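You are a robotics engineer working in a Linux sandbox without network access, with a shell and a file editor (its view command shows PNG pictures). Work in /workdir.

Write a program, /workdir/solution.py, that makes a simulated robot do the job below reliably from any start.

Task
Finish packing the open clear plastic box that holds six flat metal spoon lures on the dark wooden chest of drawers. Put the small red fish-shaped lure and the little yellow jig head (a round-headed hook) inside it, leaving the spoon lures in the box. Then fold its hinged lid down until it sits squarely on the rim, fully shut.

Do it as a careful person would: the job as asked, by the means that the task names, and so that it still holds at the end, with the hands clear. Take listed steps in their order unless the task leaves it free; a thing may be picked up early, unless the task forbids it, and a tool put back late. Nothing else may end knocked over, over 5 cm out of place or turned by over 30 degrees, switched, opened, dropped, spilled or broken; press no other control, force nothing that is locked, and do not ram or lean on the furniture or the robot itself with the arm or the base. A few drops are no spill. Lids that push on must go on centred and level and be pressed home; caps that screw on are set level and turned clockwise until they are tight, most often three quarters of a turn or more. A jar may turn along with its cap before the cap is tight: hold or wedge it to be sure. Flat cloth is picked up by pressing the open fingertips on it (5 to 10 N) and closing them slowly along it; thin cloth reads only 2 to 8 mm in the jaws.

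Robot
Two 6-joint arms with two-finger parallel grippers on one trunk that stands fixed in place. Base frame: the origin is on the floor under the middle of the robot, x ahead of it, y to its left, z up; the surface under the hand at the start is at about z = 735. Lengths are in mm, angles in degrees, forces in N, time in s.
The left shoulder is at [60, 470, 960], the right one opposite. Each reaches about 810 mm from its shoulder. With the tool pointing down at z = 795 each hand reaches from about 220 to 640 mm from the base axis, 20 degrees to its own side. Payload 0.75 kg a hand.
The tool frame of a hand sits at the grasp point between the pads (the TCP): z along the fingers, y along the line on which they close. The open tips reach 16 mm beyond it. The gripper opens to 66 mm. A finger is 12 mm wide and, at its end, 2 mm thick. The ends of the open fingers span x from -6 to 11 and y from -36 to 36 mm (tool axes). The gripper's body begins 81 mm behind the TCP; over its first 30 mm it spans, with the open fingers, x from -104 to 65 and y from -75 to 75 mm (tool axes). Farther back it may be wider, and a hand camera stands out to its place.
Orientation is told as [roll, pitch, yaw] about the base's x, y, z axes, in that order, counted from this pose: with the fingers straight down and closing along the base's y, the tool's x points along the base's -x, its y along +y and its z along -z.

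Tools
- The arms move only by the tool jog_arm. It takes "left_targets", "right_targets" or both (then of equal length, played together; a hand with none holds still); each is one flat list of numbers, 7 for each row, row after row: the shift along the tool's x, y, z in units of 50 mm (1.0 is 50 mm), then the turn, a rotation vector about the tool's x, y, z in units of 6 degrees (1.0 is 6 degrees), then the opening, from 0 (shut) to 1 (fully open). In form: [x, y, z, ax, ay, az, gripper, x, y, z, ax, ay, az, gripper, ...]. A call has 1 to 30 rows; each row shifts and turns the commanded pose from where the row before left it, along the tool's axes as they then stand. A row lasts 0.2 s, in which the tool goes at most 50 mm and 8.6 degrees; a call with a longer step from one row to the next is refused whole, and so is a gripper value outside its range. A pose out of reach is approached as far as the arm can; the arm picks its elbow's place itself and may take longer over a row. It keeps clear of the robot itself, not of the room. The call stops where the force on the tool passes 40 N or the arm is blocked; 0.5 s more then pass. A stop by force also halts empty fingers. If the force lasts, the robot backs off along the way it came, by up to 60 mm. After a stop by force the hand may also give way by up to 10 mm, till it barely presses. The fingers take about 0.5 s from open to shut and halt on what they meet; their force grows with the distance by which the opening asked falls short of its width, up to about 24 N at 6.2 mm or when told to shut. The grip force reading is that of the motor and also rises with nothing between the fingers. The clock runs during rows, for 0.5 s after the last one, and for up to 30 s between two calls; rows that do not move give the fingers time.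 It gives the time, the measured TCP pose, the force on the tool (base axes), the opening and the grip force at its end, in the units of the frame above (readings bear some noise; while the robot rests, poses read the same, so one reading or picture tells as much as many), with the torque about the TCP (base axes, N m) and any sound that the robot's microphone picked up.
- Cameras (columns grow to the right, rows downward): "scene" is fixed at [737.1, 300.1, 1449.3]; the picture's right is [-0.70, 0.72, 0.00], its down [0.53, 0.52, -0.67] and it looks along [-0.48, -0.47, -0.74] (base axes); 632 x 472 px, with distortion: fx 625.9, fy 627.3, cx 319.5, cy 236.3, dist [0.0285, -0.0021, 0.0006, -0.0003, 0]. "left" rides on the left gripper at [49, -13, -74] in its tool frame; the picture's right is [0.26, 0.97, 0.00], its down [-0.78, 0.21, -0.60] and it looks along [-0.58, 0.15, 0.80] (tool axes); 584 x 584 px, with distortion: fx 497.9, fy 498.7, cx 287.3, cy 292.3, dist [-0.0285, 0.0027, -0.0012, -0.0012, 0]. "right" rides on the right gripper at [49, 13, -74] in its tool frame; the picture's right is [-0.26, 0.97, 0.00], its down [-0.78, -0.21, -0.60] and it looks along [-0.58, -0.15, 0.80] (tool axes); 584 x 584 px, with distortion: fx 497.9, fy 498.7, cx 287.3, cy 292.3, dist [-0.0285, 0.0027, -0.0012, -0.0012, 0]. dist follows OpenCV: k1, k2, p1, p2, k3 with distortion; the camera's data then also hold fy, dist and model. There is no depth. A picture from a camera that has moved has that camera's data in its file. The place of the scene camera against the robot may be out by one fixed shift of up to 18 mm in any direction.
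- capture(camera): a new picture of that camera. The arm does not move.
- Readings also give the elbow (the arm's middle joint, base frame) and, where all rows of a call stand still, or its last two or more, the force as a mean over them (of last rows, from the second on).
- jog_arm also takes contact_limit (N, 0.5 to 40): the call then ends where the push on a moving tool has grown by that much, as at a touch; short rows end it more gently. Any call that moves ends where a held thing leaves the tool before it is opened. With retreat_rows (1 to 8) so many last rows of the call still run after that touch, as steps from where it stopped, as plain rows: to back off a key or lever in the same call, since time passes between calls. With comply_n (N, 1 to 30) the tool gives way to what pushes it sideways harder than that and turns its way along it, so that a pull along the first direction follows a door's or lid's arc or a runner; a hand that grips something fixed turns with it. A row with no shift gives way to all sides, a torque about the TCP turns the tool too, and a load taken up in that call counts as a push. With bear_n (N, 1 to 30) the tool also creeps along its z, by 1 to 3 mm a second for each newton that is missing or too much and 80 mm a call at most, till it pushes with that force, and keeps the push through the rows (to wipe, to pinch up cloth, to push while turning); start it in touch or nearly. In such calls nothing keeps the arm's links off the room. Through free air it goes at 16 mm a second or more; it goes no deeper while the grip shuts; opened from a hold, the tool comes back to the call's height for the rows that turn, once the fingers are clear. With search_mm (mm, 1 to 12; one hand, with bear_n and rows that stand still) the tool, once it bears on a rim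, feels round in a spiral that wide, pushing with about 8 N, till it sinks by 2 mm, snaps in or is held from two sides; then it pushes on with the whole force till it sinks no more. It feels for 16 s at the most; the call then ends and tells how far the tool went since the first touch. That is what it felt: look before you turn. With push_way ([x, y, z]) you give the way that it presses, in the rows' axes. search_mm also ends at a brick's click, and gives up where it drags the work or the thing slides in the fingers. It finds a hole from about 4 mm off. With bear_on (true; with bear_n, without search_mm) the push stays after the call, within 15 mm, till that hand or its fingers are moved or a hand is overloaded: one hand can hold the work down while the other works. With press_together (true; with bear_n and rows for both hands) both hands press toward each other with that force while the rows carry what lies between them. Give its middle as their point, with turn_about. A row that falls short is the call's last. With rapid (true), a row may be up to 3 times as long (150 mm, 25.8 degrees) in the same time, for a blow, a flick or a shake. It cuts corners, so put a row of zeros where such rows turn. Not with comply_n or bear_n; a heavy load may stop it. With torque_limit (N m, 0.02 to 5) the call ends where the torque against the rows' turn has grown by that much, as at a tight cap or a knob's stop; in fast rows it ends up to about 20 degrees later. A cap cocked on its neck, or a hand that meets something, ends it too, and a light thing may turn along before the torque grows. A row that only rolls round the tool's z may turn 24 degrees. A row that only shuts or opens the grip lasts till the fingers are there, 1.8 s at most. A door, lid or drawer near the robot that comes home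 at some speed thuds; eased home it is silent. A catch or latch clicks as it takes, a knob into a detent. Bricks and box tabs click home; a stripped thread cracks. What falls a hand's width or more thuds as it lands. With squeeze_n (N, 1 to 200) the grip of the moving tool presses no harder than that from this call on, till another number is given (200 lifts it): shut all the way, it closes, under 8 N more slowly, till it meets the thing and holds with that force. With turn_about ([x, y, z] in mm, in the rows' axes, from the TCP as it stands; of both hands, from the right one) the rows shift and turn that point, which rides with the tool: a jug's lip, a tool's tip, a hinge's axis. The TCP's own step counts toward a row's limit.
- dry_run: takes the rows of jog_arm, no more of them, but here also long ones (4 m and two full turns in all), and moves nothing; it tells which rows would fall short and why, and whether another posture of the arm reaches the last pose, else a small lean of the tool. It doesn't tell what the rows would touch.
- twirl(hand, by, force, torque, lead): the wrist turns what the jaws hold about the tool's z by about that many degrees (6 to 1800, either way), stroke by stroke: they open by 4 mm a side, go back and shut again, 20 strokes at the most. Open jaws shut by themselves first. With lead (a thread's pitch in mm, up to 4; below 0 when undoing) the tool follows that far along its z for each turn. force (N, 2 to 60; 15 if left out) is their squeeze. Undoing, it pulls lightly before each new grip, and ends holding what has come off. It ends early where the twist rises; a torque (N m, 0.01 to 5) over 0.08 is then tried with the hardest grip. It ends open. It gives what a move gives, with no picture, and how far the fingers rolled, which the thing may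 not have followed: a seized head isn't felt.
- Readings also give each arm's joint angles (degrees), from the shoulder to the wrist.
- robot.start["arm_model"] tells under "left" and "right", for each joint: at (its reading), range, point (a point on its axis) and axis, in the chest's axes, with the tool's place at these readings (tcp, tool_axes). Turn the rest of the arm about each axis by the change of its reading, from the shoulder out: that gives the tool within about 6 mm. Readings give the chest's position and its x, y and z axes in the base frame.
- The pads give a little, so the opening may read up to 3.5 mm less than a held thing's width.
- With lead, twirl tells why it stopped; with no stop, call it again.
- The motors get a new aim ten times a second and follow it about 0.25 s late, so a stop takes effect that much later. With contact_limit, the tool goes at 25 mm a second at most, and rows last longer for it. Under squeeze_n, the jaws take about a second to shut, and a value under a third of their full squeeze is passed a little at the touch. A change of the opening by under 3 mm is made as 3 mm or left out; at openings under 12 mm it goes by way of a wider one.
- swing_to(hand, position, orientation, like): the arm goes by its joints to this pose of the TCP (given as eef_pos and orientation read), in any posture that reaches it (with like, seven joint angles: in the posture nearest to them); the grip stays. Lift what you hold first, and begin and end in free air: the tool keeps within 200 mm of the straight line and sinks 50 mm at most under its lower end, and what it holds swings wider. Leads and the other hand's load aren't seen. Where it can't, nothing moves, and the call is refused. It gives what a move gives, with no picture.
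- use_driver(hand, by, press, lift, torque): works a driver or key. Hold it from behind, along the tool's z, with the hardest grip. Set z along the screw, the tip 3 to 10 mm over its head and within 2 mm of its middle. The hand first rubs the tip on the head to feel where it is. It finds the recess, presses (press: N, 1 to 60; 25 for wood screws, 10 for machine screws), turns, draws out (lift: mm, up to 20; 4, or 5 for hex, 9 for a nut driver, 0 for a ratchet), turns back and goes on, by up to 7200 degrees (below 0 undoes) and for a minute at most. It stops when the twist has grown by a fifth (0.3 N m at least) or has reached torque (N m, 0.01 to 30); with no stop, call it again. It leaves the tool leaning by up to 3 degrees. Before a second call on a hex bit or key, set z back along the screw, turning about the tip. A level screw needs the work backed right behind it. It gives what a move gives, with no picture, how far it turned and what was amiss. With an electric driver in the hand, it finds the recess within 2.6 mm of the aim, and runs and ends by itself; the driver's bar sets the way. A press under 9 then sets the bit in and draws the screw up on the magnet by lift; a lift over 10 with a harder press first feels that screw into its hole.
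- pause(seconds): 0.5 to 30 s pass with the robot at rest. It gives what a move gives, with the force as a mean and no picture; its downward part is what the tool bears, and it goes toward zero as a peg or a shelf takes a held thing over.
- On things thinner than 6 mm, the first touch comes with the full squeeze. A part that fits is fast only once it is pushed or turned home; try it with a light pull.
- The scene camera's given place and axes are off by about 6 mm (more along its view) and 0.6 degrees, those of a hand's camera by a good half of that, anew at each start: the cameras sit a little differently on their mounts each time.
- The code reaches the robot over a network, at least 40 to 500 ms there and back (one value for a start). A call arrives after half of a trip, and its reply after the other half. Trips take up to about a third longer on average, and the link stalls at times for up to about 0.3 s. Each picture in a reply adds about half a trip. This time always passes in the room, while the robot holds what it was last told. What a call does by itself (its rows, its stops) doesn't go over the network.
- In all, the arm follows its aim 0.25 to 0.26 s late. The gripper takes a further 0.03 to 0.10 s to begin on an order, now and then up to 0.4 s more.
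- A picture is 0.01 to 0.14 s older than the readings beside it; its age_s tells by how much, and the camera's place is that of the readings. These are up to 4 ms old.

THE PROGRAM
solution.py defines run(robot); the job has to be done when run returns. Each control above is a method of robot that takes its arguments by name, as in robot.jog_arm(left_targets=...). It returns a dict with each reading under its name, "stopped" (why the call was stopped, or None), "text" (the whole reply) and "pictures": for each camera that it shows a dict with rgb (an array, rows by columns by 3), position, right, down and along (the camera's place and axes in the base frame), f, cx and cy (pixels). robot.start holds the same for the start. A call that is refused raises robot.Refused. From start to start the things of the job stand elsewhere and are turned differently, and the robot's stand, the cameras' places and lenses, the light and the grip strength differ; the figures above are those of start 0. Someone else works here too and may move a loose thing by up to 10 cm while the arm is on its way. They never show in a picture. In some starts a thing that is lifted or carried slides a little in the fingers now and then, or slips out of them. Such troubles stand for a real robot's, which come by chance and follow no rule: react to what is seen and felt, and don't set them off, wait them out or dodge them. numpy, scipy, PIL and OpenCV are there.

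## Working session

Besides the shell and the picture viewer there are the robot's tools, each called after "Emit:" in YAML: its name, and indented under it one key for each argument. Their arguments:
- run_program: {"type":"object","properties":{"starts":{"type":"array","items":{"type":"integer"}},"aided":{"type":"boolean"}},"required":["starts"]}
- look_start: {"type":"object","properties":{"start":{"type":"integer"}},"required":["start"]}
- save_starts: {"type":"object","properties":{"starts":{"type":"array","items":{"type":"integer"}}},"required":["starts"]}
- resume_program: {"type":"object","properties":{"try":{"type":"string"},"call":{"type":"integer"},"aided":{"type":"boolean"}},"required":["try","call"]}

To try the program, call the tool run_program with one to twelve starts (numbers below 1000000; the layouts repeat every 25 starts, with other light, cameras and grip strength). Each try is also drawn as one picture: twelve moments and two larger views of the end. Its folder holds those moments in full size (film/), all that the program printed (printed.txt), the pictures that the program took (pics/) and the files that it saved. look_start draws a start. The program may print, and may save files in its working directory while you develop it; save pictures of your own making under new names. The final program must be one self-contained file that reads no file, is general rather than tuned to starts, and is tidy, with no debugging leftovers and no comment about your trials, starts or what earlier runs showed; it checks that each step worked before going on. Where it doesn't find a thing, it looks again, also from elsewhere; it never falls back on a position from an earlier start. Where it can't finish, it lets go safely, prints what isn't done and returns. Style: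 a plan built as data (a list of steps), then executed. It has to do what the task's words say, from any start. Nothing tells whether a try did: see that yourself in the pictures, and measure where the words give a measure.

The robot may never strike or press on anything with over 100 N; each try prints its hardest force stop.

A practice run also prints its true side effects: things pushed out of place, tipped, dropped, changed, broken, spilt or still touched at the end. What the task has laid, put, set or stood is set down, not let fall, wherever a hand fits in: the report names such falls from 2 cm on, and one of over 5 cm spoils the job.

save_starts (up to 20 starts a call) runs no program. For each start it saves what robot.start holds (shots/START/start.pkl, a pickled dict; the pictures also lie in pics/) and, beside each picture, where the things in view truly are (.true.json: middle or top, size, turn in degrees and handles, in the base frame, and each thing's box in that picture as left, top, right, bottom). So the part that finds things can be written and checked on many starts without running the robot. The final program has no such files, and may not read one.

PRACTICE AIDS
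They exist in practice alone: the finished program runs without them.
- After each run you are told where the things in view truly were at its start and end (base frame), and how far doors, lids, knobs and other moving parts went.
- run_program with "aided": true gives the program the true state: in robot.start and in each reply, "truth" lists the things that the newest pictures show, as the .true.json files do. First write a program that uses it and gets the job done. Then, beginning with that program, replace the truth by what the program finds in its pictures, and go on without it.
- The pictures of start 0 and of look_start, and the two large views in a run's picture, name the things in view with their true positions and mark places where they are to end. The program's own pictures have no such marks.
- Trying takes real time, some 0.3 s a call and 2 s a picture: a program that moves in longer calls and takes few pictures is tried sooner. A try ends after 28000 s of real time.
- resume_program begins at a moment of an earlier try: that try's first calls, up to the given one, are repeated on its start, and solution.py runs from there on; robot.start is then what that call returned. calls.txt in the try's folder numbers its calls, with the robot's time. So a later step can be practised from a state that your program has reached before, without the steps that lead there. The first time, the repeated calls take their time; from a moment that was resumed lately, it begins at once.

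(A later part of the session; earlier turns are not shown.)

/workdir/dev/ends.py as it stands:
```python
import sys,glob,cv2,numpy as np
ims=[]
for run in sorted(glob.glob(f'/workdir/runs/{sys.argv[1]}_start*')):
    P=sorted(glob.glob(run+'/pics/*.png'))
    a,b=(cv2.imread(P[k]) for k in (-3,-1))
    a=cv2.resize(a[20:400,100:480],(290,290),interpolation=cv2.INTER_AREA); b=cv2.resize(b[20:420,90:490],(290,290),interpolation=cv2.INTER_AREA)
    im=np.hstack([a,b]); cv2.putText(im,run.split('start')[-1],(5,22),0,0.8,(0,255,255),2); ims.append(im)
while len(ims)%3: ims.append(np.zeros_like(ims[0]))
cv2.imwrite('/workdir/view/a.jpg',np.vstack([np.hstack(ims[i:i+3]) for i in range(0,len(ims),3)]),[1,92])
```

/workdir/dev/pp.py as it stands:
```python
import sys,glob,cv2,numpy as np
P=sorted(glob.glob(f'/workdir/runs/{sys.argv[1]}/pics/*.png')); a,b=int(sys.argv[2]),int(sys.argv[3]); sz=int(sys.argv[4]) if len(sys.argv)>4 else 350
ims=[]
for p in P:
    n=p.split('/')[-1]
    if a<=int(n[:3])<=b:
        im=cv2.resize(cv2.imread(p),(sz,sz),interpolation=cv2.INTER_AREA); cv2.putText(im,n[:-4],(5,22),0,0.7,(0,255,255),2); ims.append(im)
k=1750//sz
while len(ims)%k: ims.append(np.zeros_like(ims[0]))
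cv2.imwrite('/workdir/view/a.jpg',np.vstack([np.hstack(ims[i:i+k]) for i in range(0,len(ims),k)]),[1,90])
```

View /workdir/view/a.jpg

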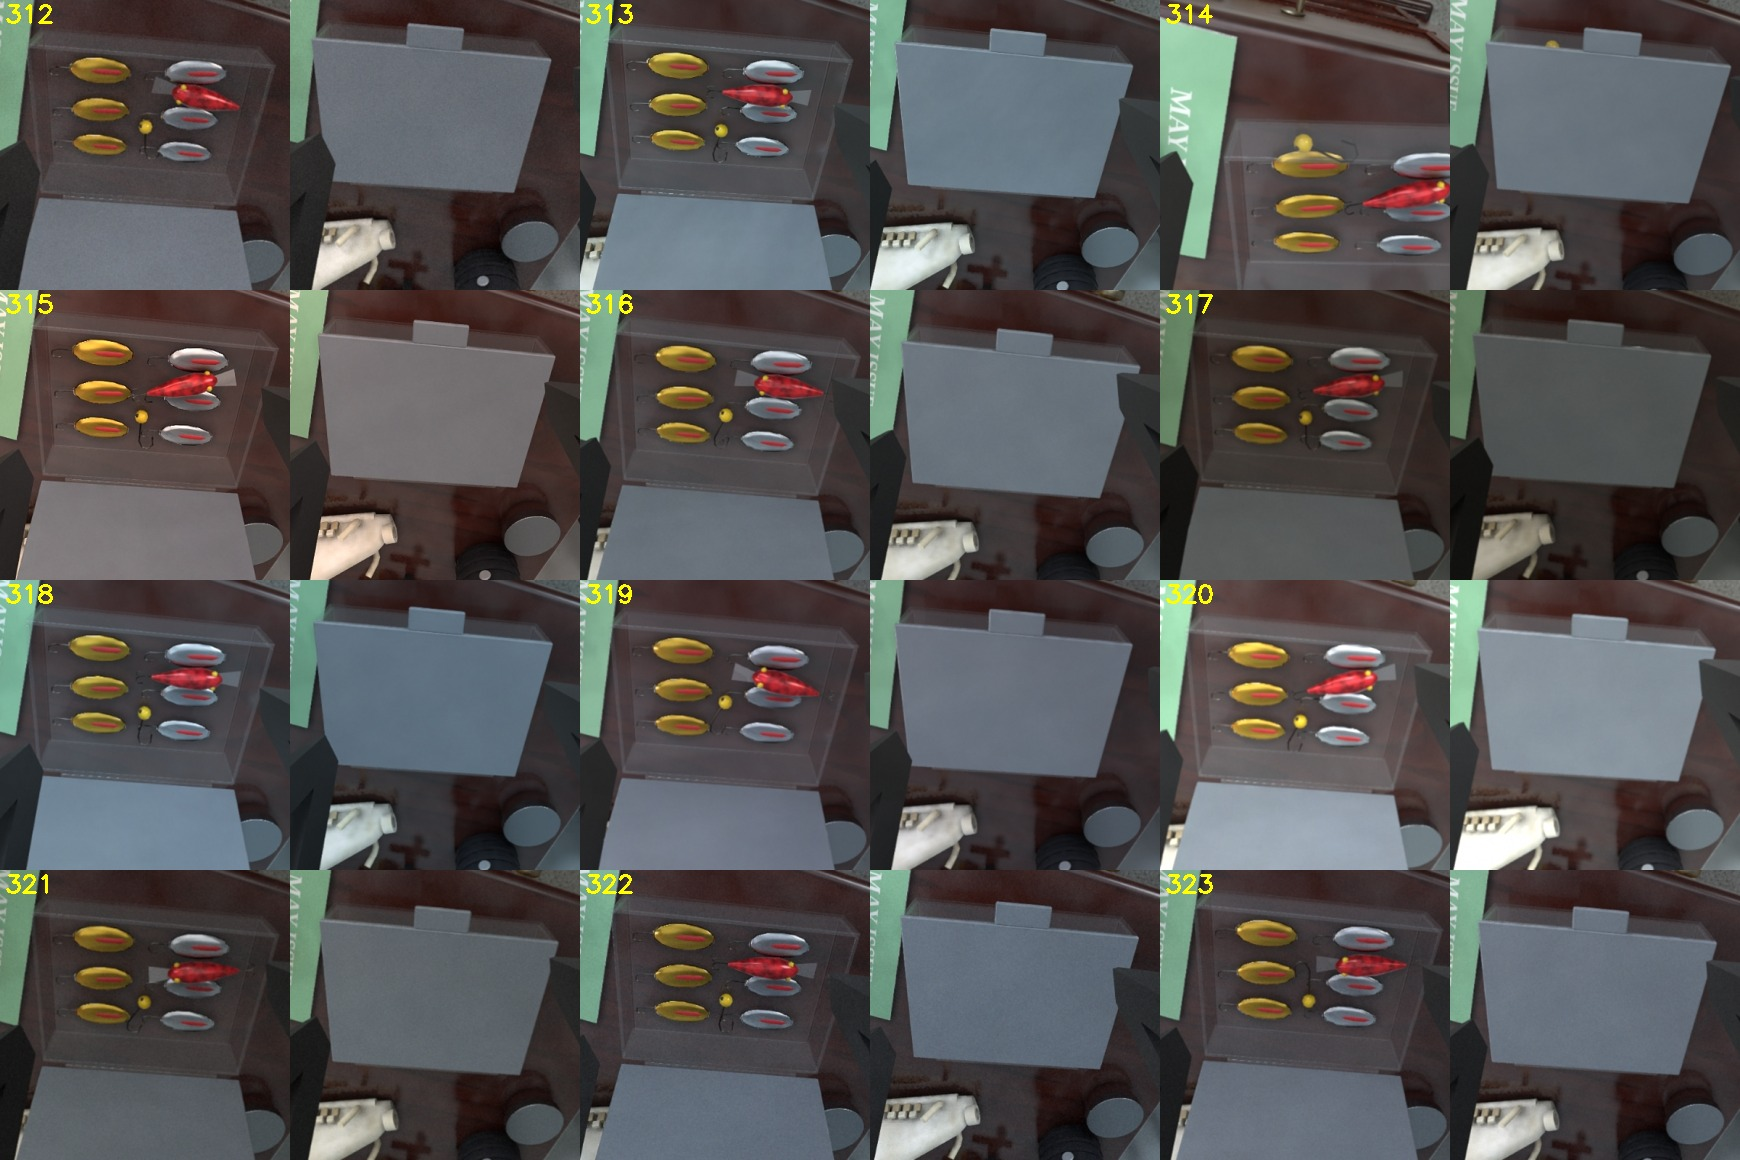

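Emit:
run_program:
  starts: [324]
  aided: false

```text
start 324: the program ran to its end; ended at 158 s after 87 calls; force stops 0; side effects: none; picture: runs/025_start324/film.png
truly, at the start (base frame, mm): red crankbait middle [374.0, 72.0, 744.0], turned 25.0 degrees; clear lure box top [385.0, -90.0, 738.0], turned -80.0 degrees; yellow jig head middle [305.0, -280.0, 744.0], turned -146.0 degrees; clear lure box lid middle [461.0, -77.0, 853.0], turned to 100.0 degrees (shut 0.0, open 110.0); line counter middle [380.0, -270.0, 754.0], turned 20.0 degrees; lip balm middle [423.0, -344.0, 747.0], turned -114.0 degrees; fishing magazine middle [370.0, -305.0, 737.0], turned -3.0 degrees; silver spoon lure middle [378.0, -50.0, 741.0], turned -81.0 degrees; silver spoon lure middle [343.0, -57.0, 741.0], turned -79.0 degrees; silver spoon lure middle [413.0, -44.0, 741.0], turned -83.0 degrees; split shot tin lid middle [510.0, 65.0, 761.0], turned 0.0 degrees; clear lure box middle [385.0, -90.0, 760.0], turned -80.0 degrees; camping lantern power button middle [561.0, 23.0, 791.0], slid to -0.0 (shut 0.0, open 3.0); gold spoon lure middle [358.0, -136.0, 741.0], turned -80.0 degrees; gold spoon lure middle [392.0, -129.0, 741.0], turned -77.0 degrees; split shot tin middle [510.0, 65.0, 750.0], turned 0.0 degrees
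truly, at the end (base frame, mm): red crankbait middle [360.0, -43.0, 747.0], turned 99.0 degrees; clear lure box lid middle [383.0, -90.0, 787.0], turned to -0.0 degrees (shut 0.0, open 110.0); line counter middle [380.0, -270.0, 754.0], turned 20.0 degrees; fishing magazine middle [370.0, -306.0, 737.0], turned -3.0 degrees; yellow cap middle [351.0, -512.0, 774.0], turned -62.0 degrees; lip balm middle [424.0, -344.0, 747.0], turned -114.0 degrees; gold spoon lure middle [358.0, -136.0, 741.0], turned -80.0 degrees; gold spoon lure middle [392.0, -129.0, 741.0], turned -77.0 degrees; gold spoon lure middle [426.0, -123.0, 741.0], turned -82.0 degrees; clear lure box middle [385.0, -90.0, 760.0], turned -80.0 degrees; red owl figurine middle [600.0, -350.0, 782.0], turned -55.0 degrees; knots book middle [593.0, -480.0, 797.0], turned 84.0 degrees; pond life book middle [589.0, -480.0, 776.0], turned 88.0 degrees; silver spoon lure middle [343.0, -57.0, 741.0], turned -80.0 degrees; wild game book middle [585.0, -480.0, 749.0], turned 92.0 degrees; silver spoon lure middle [378.0, -50.0, 741.0], turned -81.0 degrees
truly, parts that move: clear lure box lid turns from 0 (shut) to 110 (open) degrees: 100 at the start, -0 to 100 on the way, -0 at the end; camping lantern power button slides from 0 (shut) to 3 (open) mm: -0 at the start, -0 to -0 on the way, -0 at the end; top chest drawer slides from 0 (shut) to 285 (open) mm: 0 at the start, 0 to 0 on the way, 0 at the end; black spinning reel crank turns from 0 (shut) to 360 (open) degrees: 0.5 at the start, 0.5 to 0.5 on the way, 0.5 at the end
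Trying to put the red lure into the box: the red lure is out of sight.
Done: both lures are in the box and its lid is shut.
```

```bash
cd /workdir; python dev/ends.py 025; cp view/a.jpg view/b.jpg; python dev/pp.py 024_start314 60 200 340; sed -n 55,75p runs/024_start314/calls.txt | tr '\n' ';'; python - <<'EOF'
import cv2,numpy as np
a=cv2.imread('/workdir/view/a.jpg'); b=cv2.imread('/workdir/view/b.jpg')[:,:a.shape[1]]
cv2.imwrite('/workdir/view/a.jpg',np.vstack([a,b]),[1,90])
EOF
```

```text
55 98.2 s capture;56 100.2 s jog_arm;57 101.8 s jog_arm;58 101.9 s capture;59 103.7 s jog_arm;60 105.6 s jog_arm;61 107.2 s jog_arm;62 111.2 s jog_arm;63 112.0 s swing_to;64 113.7 s jog_arm;65 120.8 s jog_arm;66 122.8 s jog_arm;67 122.9 s capture;68 125.1 s jog_arm;69 125.3 s capture;70 127.6 s jog_arm;71 127.8 s capture;72 131.2 s jog_arm;73 137.9 s jog_arm;74 141.1 s jog_arm;75 141.3 s capture;
```

View /workdir/view/a.jpg

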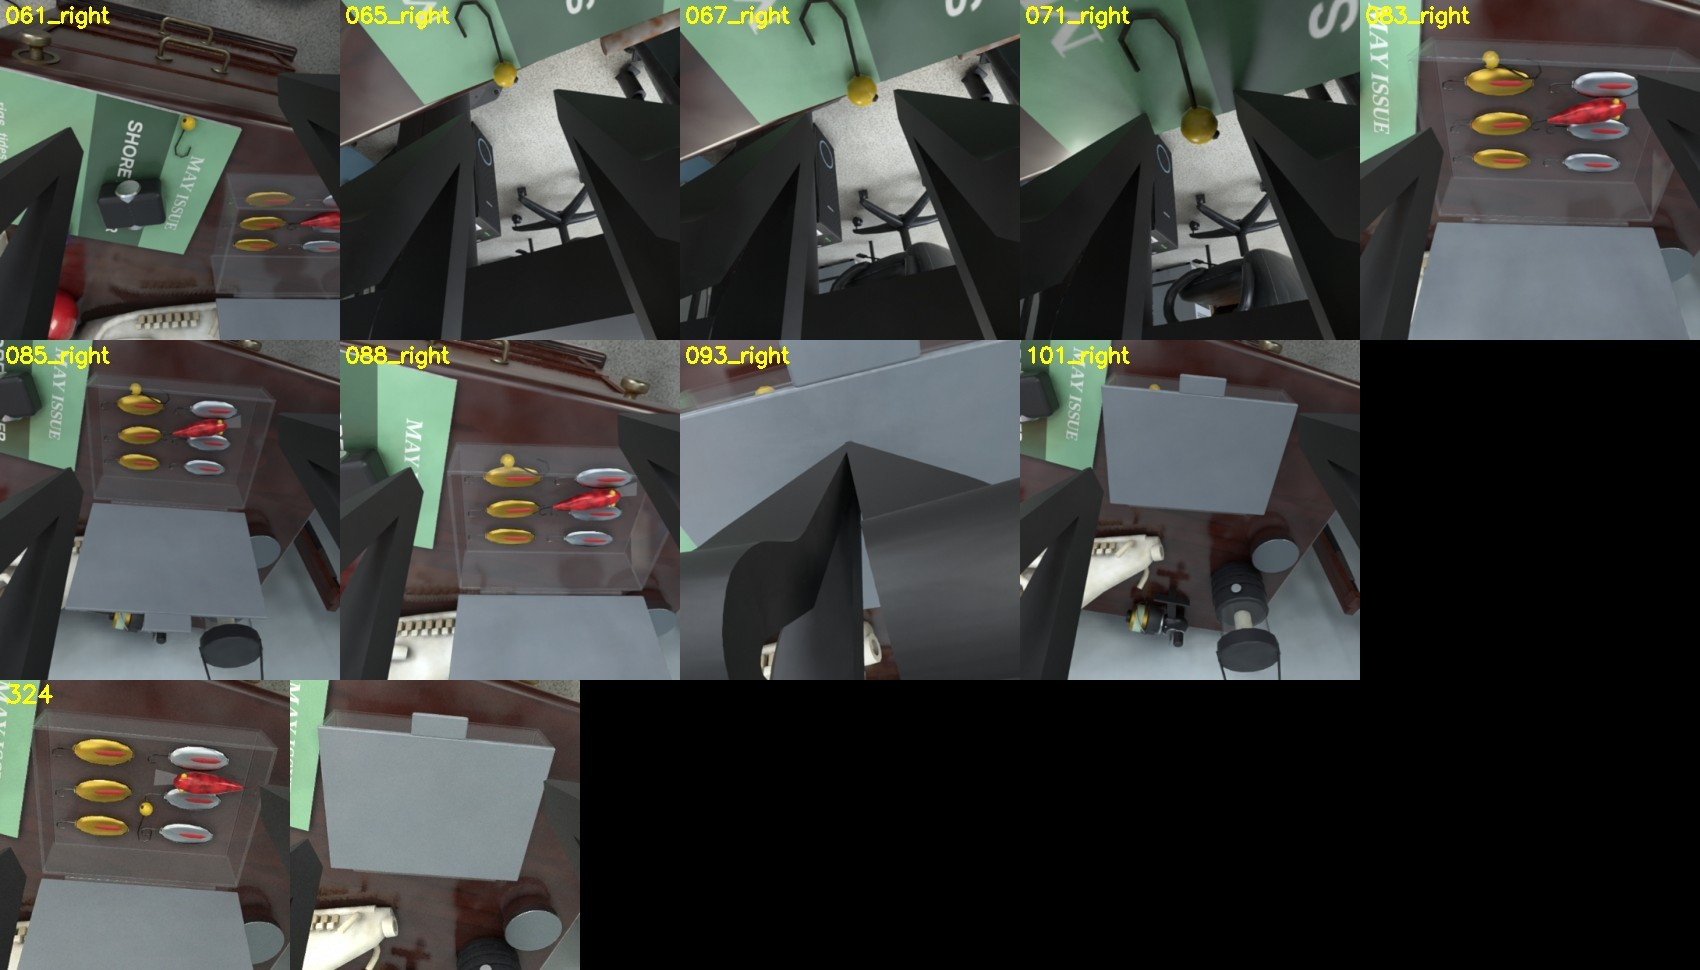

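View /workdir/runs/024_start314/film.png

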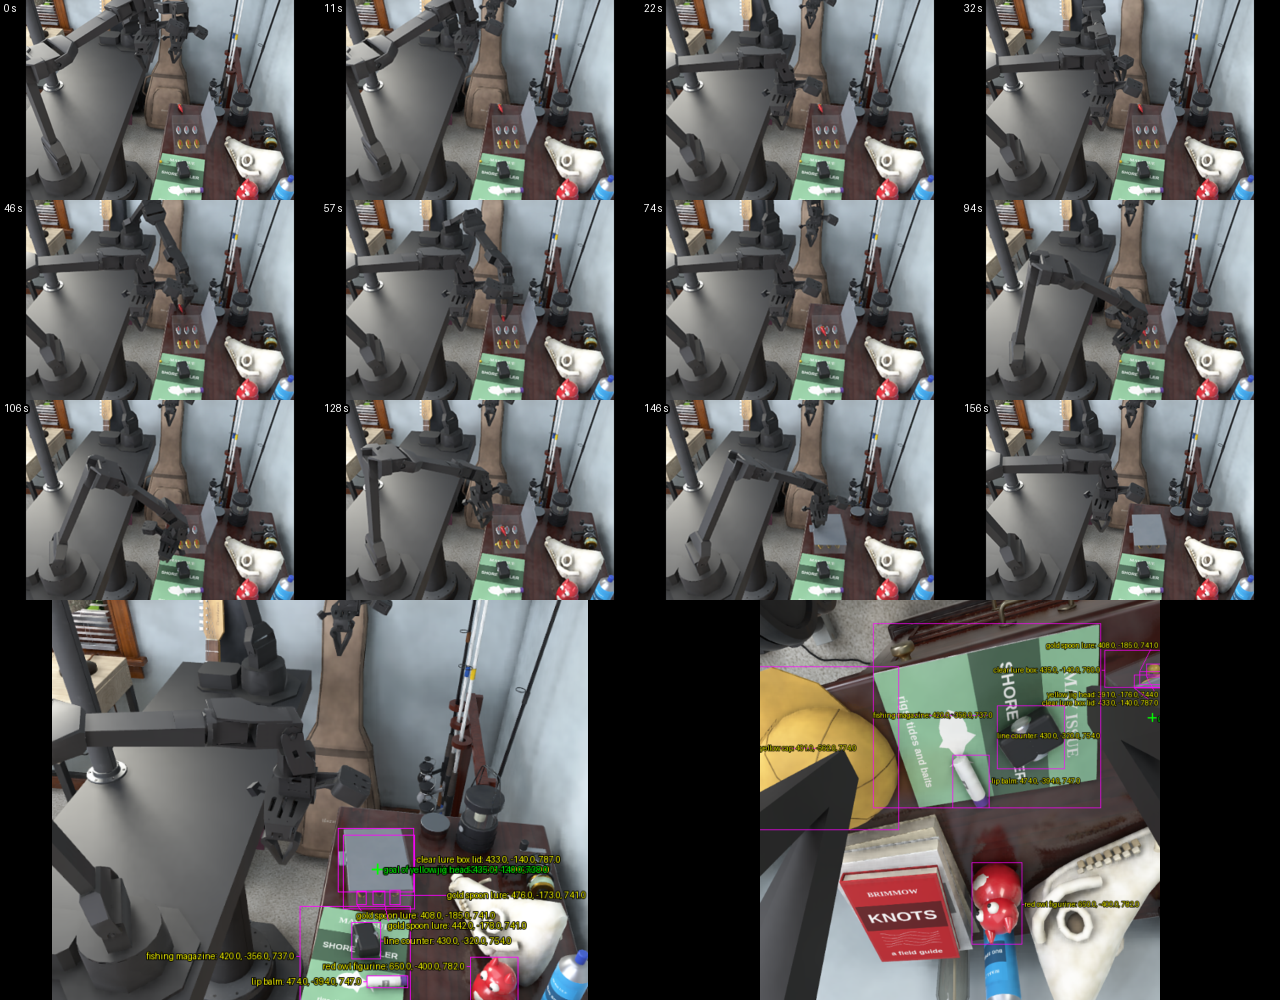

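```bash
cd /workdir; md5sum solution.py runs/02[345]_start*/solution.py | cut -d' ' -f1 | sort | uniq -c; grep -l "out of sight\|not where it was" runs/02[345]_start*/printed.txt | wc -l; grep -c "^Done" runs/02[345]_start*/printed.txt | cut -d: -f2 | sort | uniq -c; grep -n -i "truth\|pickle\|[^_]open(\|imwrite\|trial" solution.py
```

```text
     26 7730e92174aece8a3369884d2ff08458
11
     25 1
```

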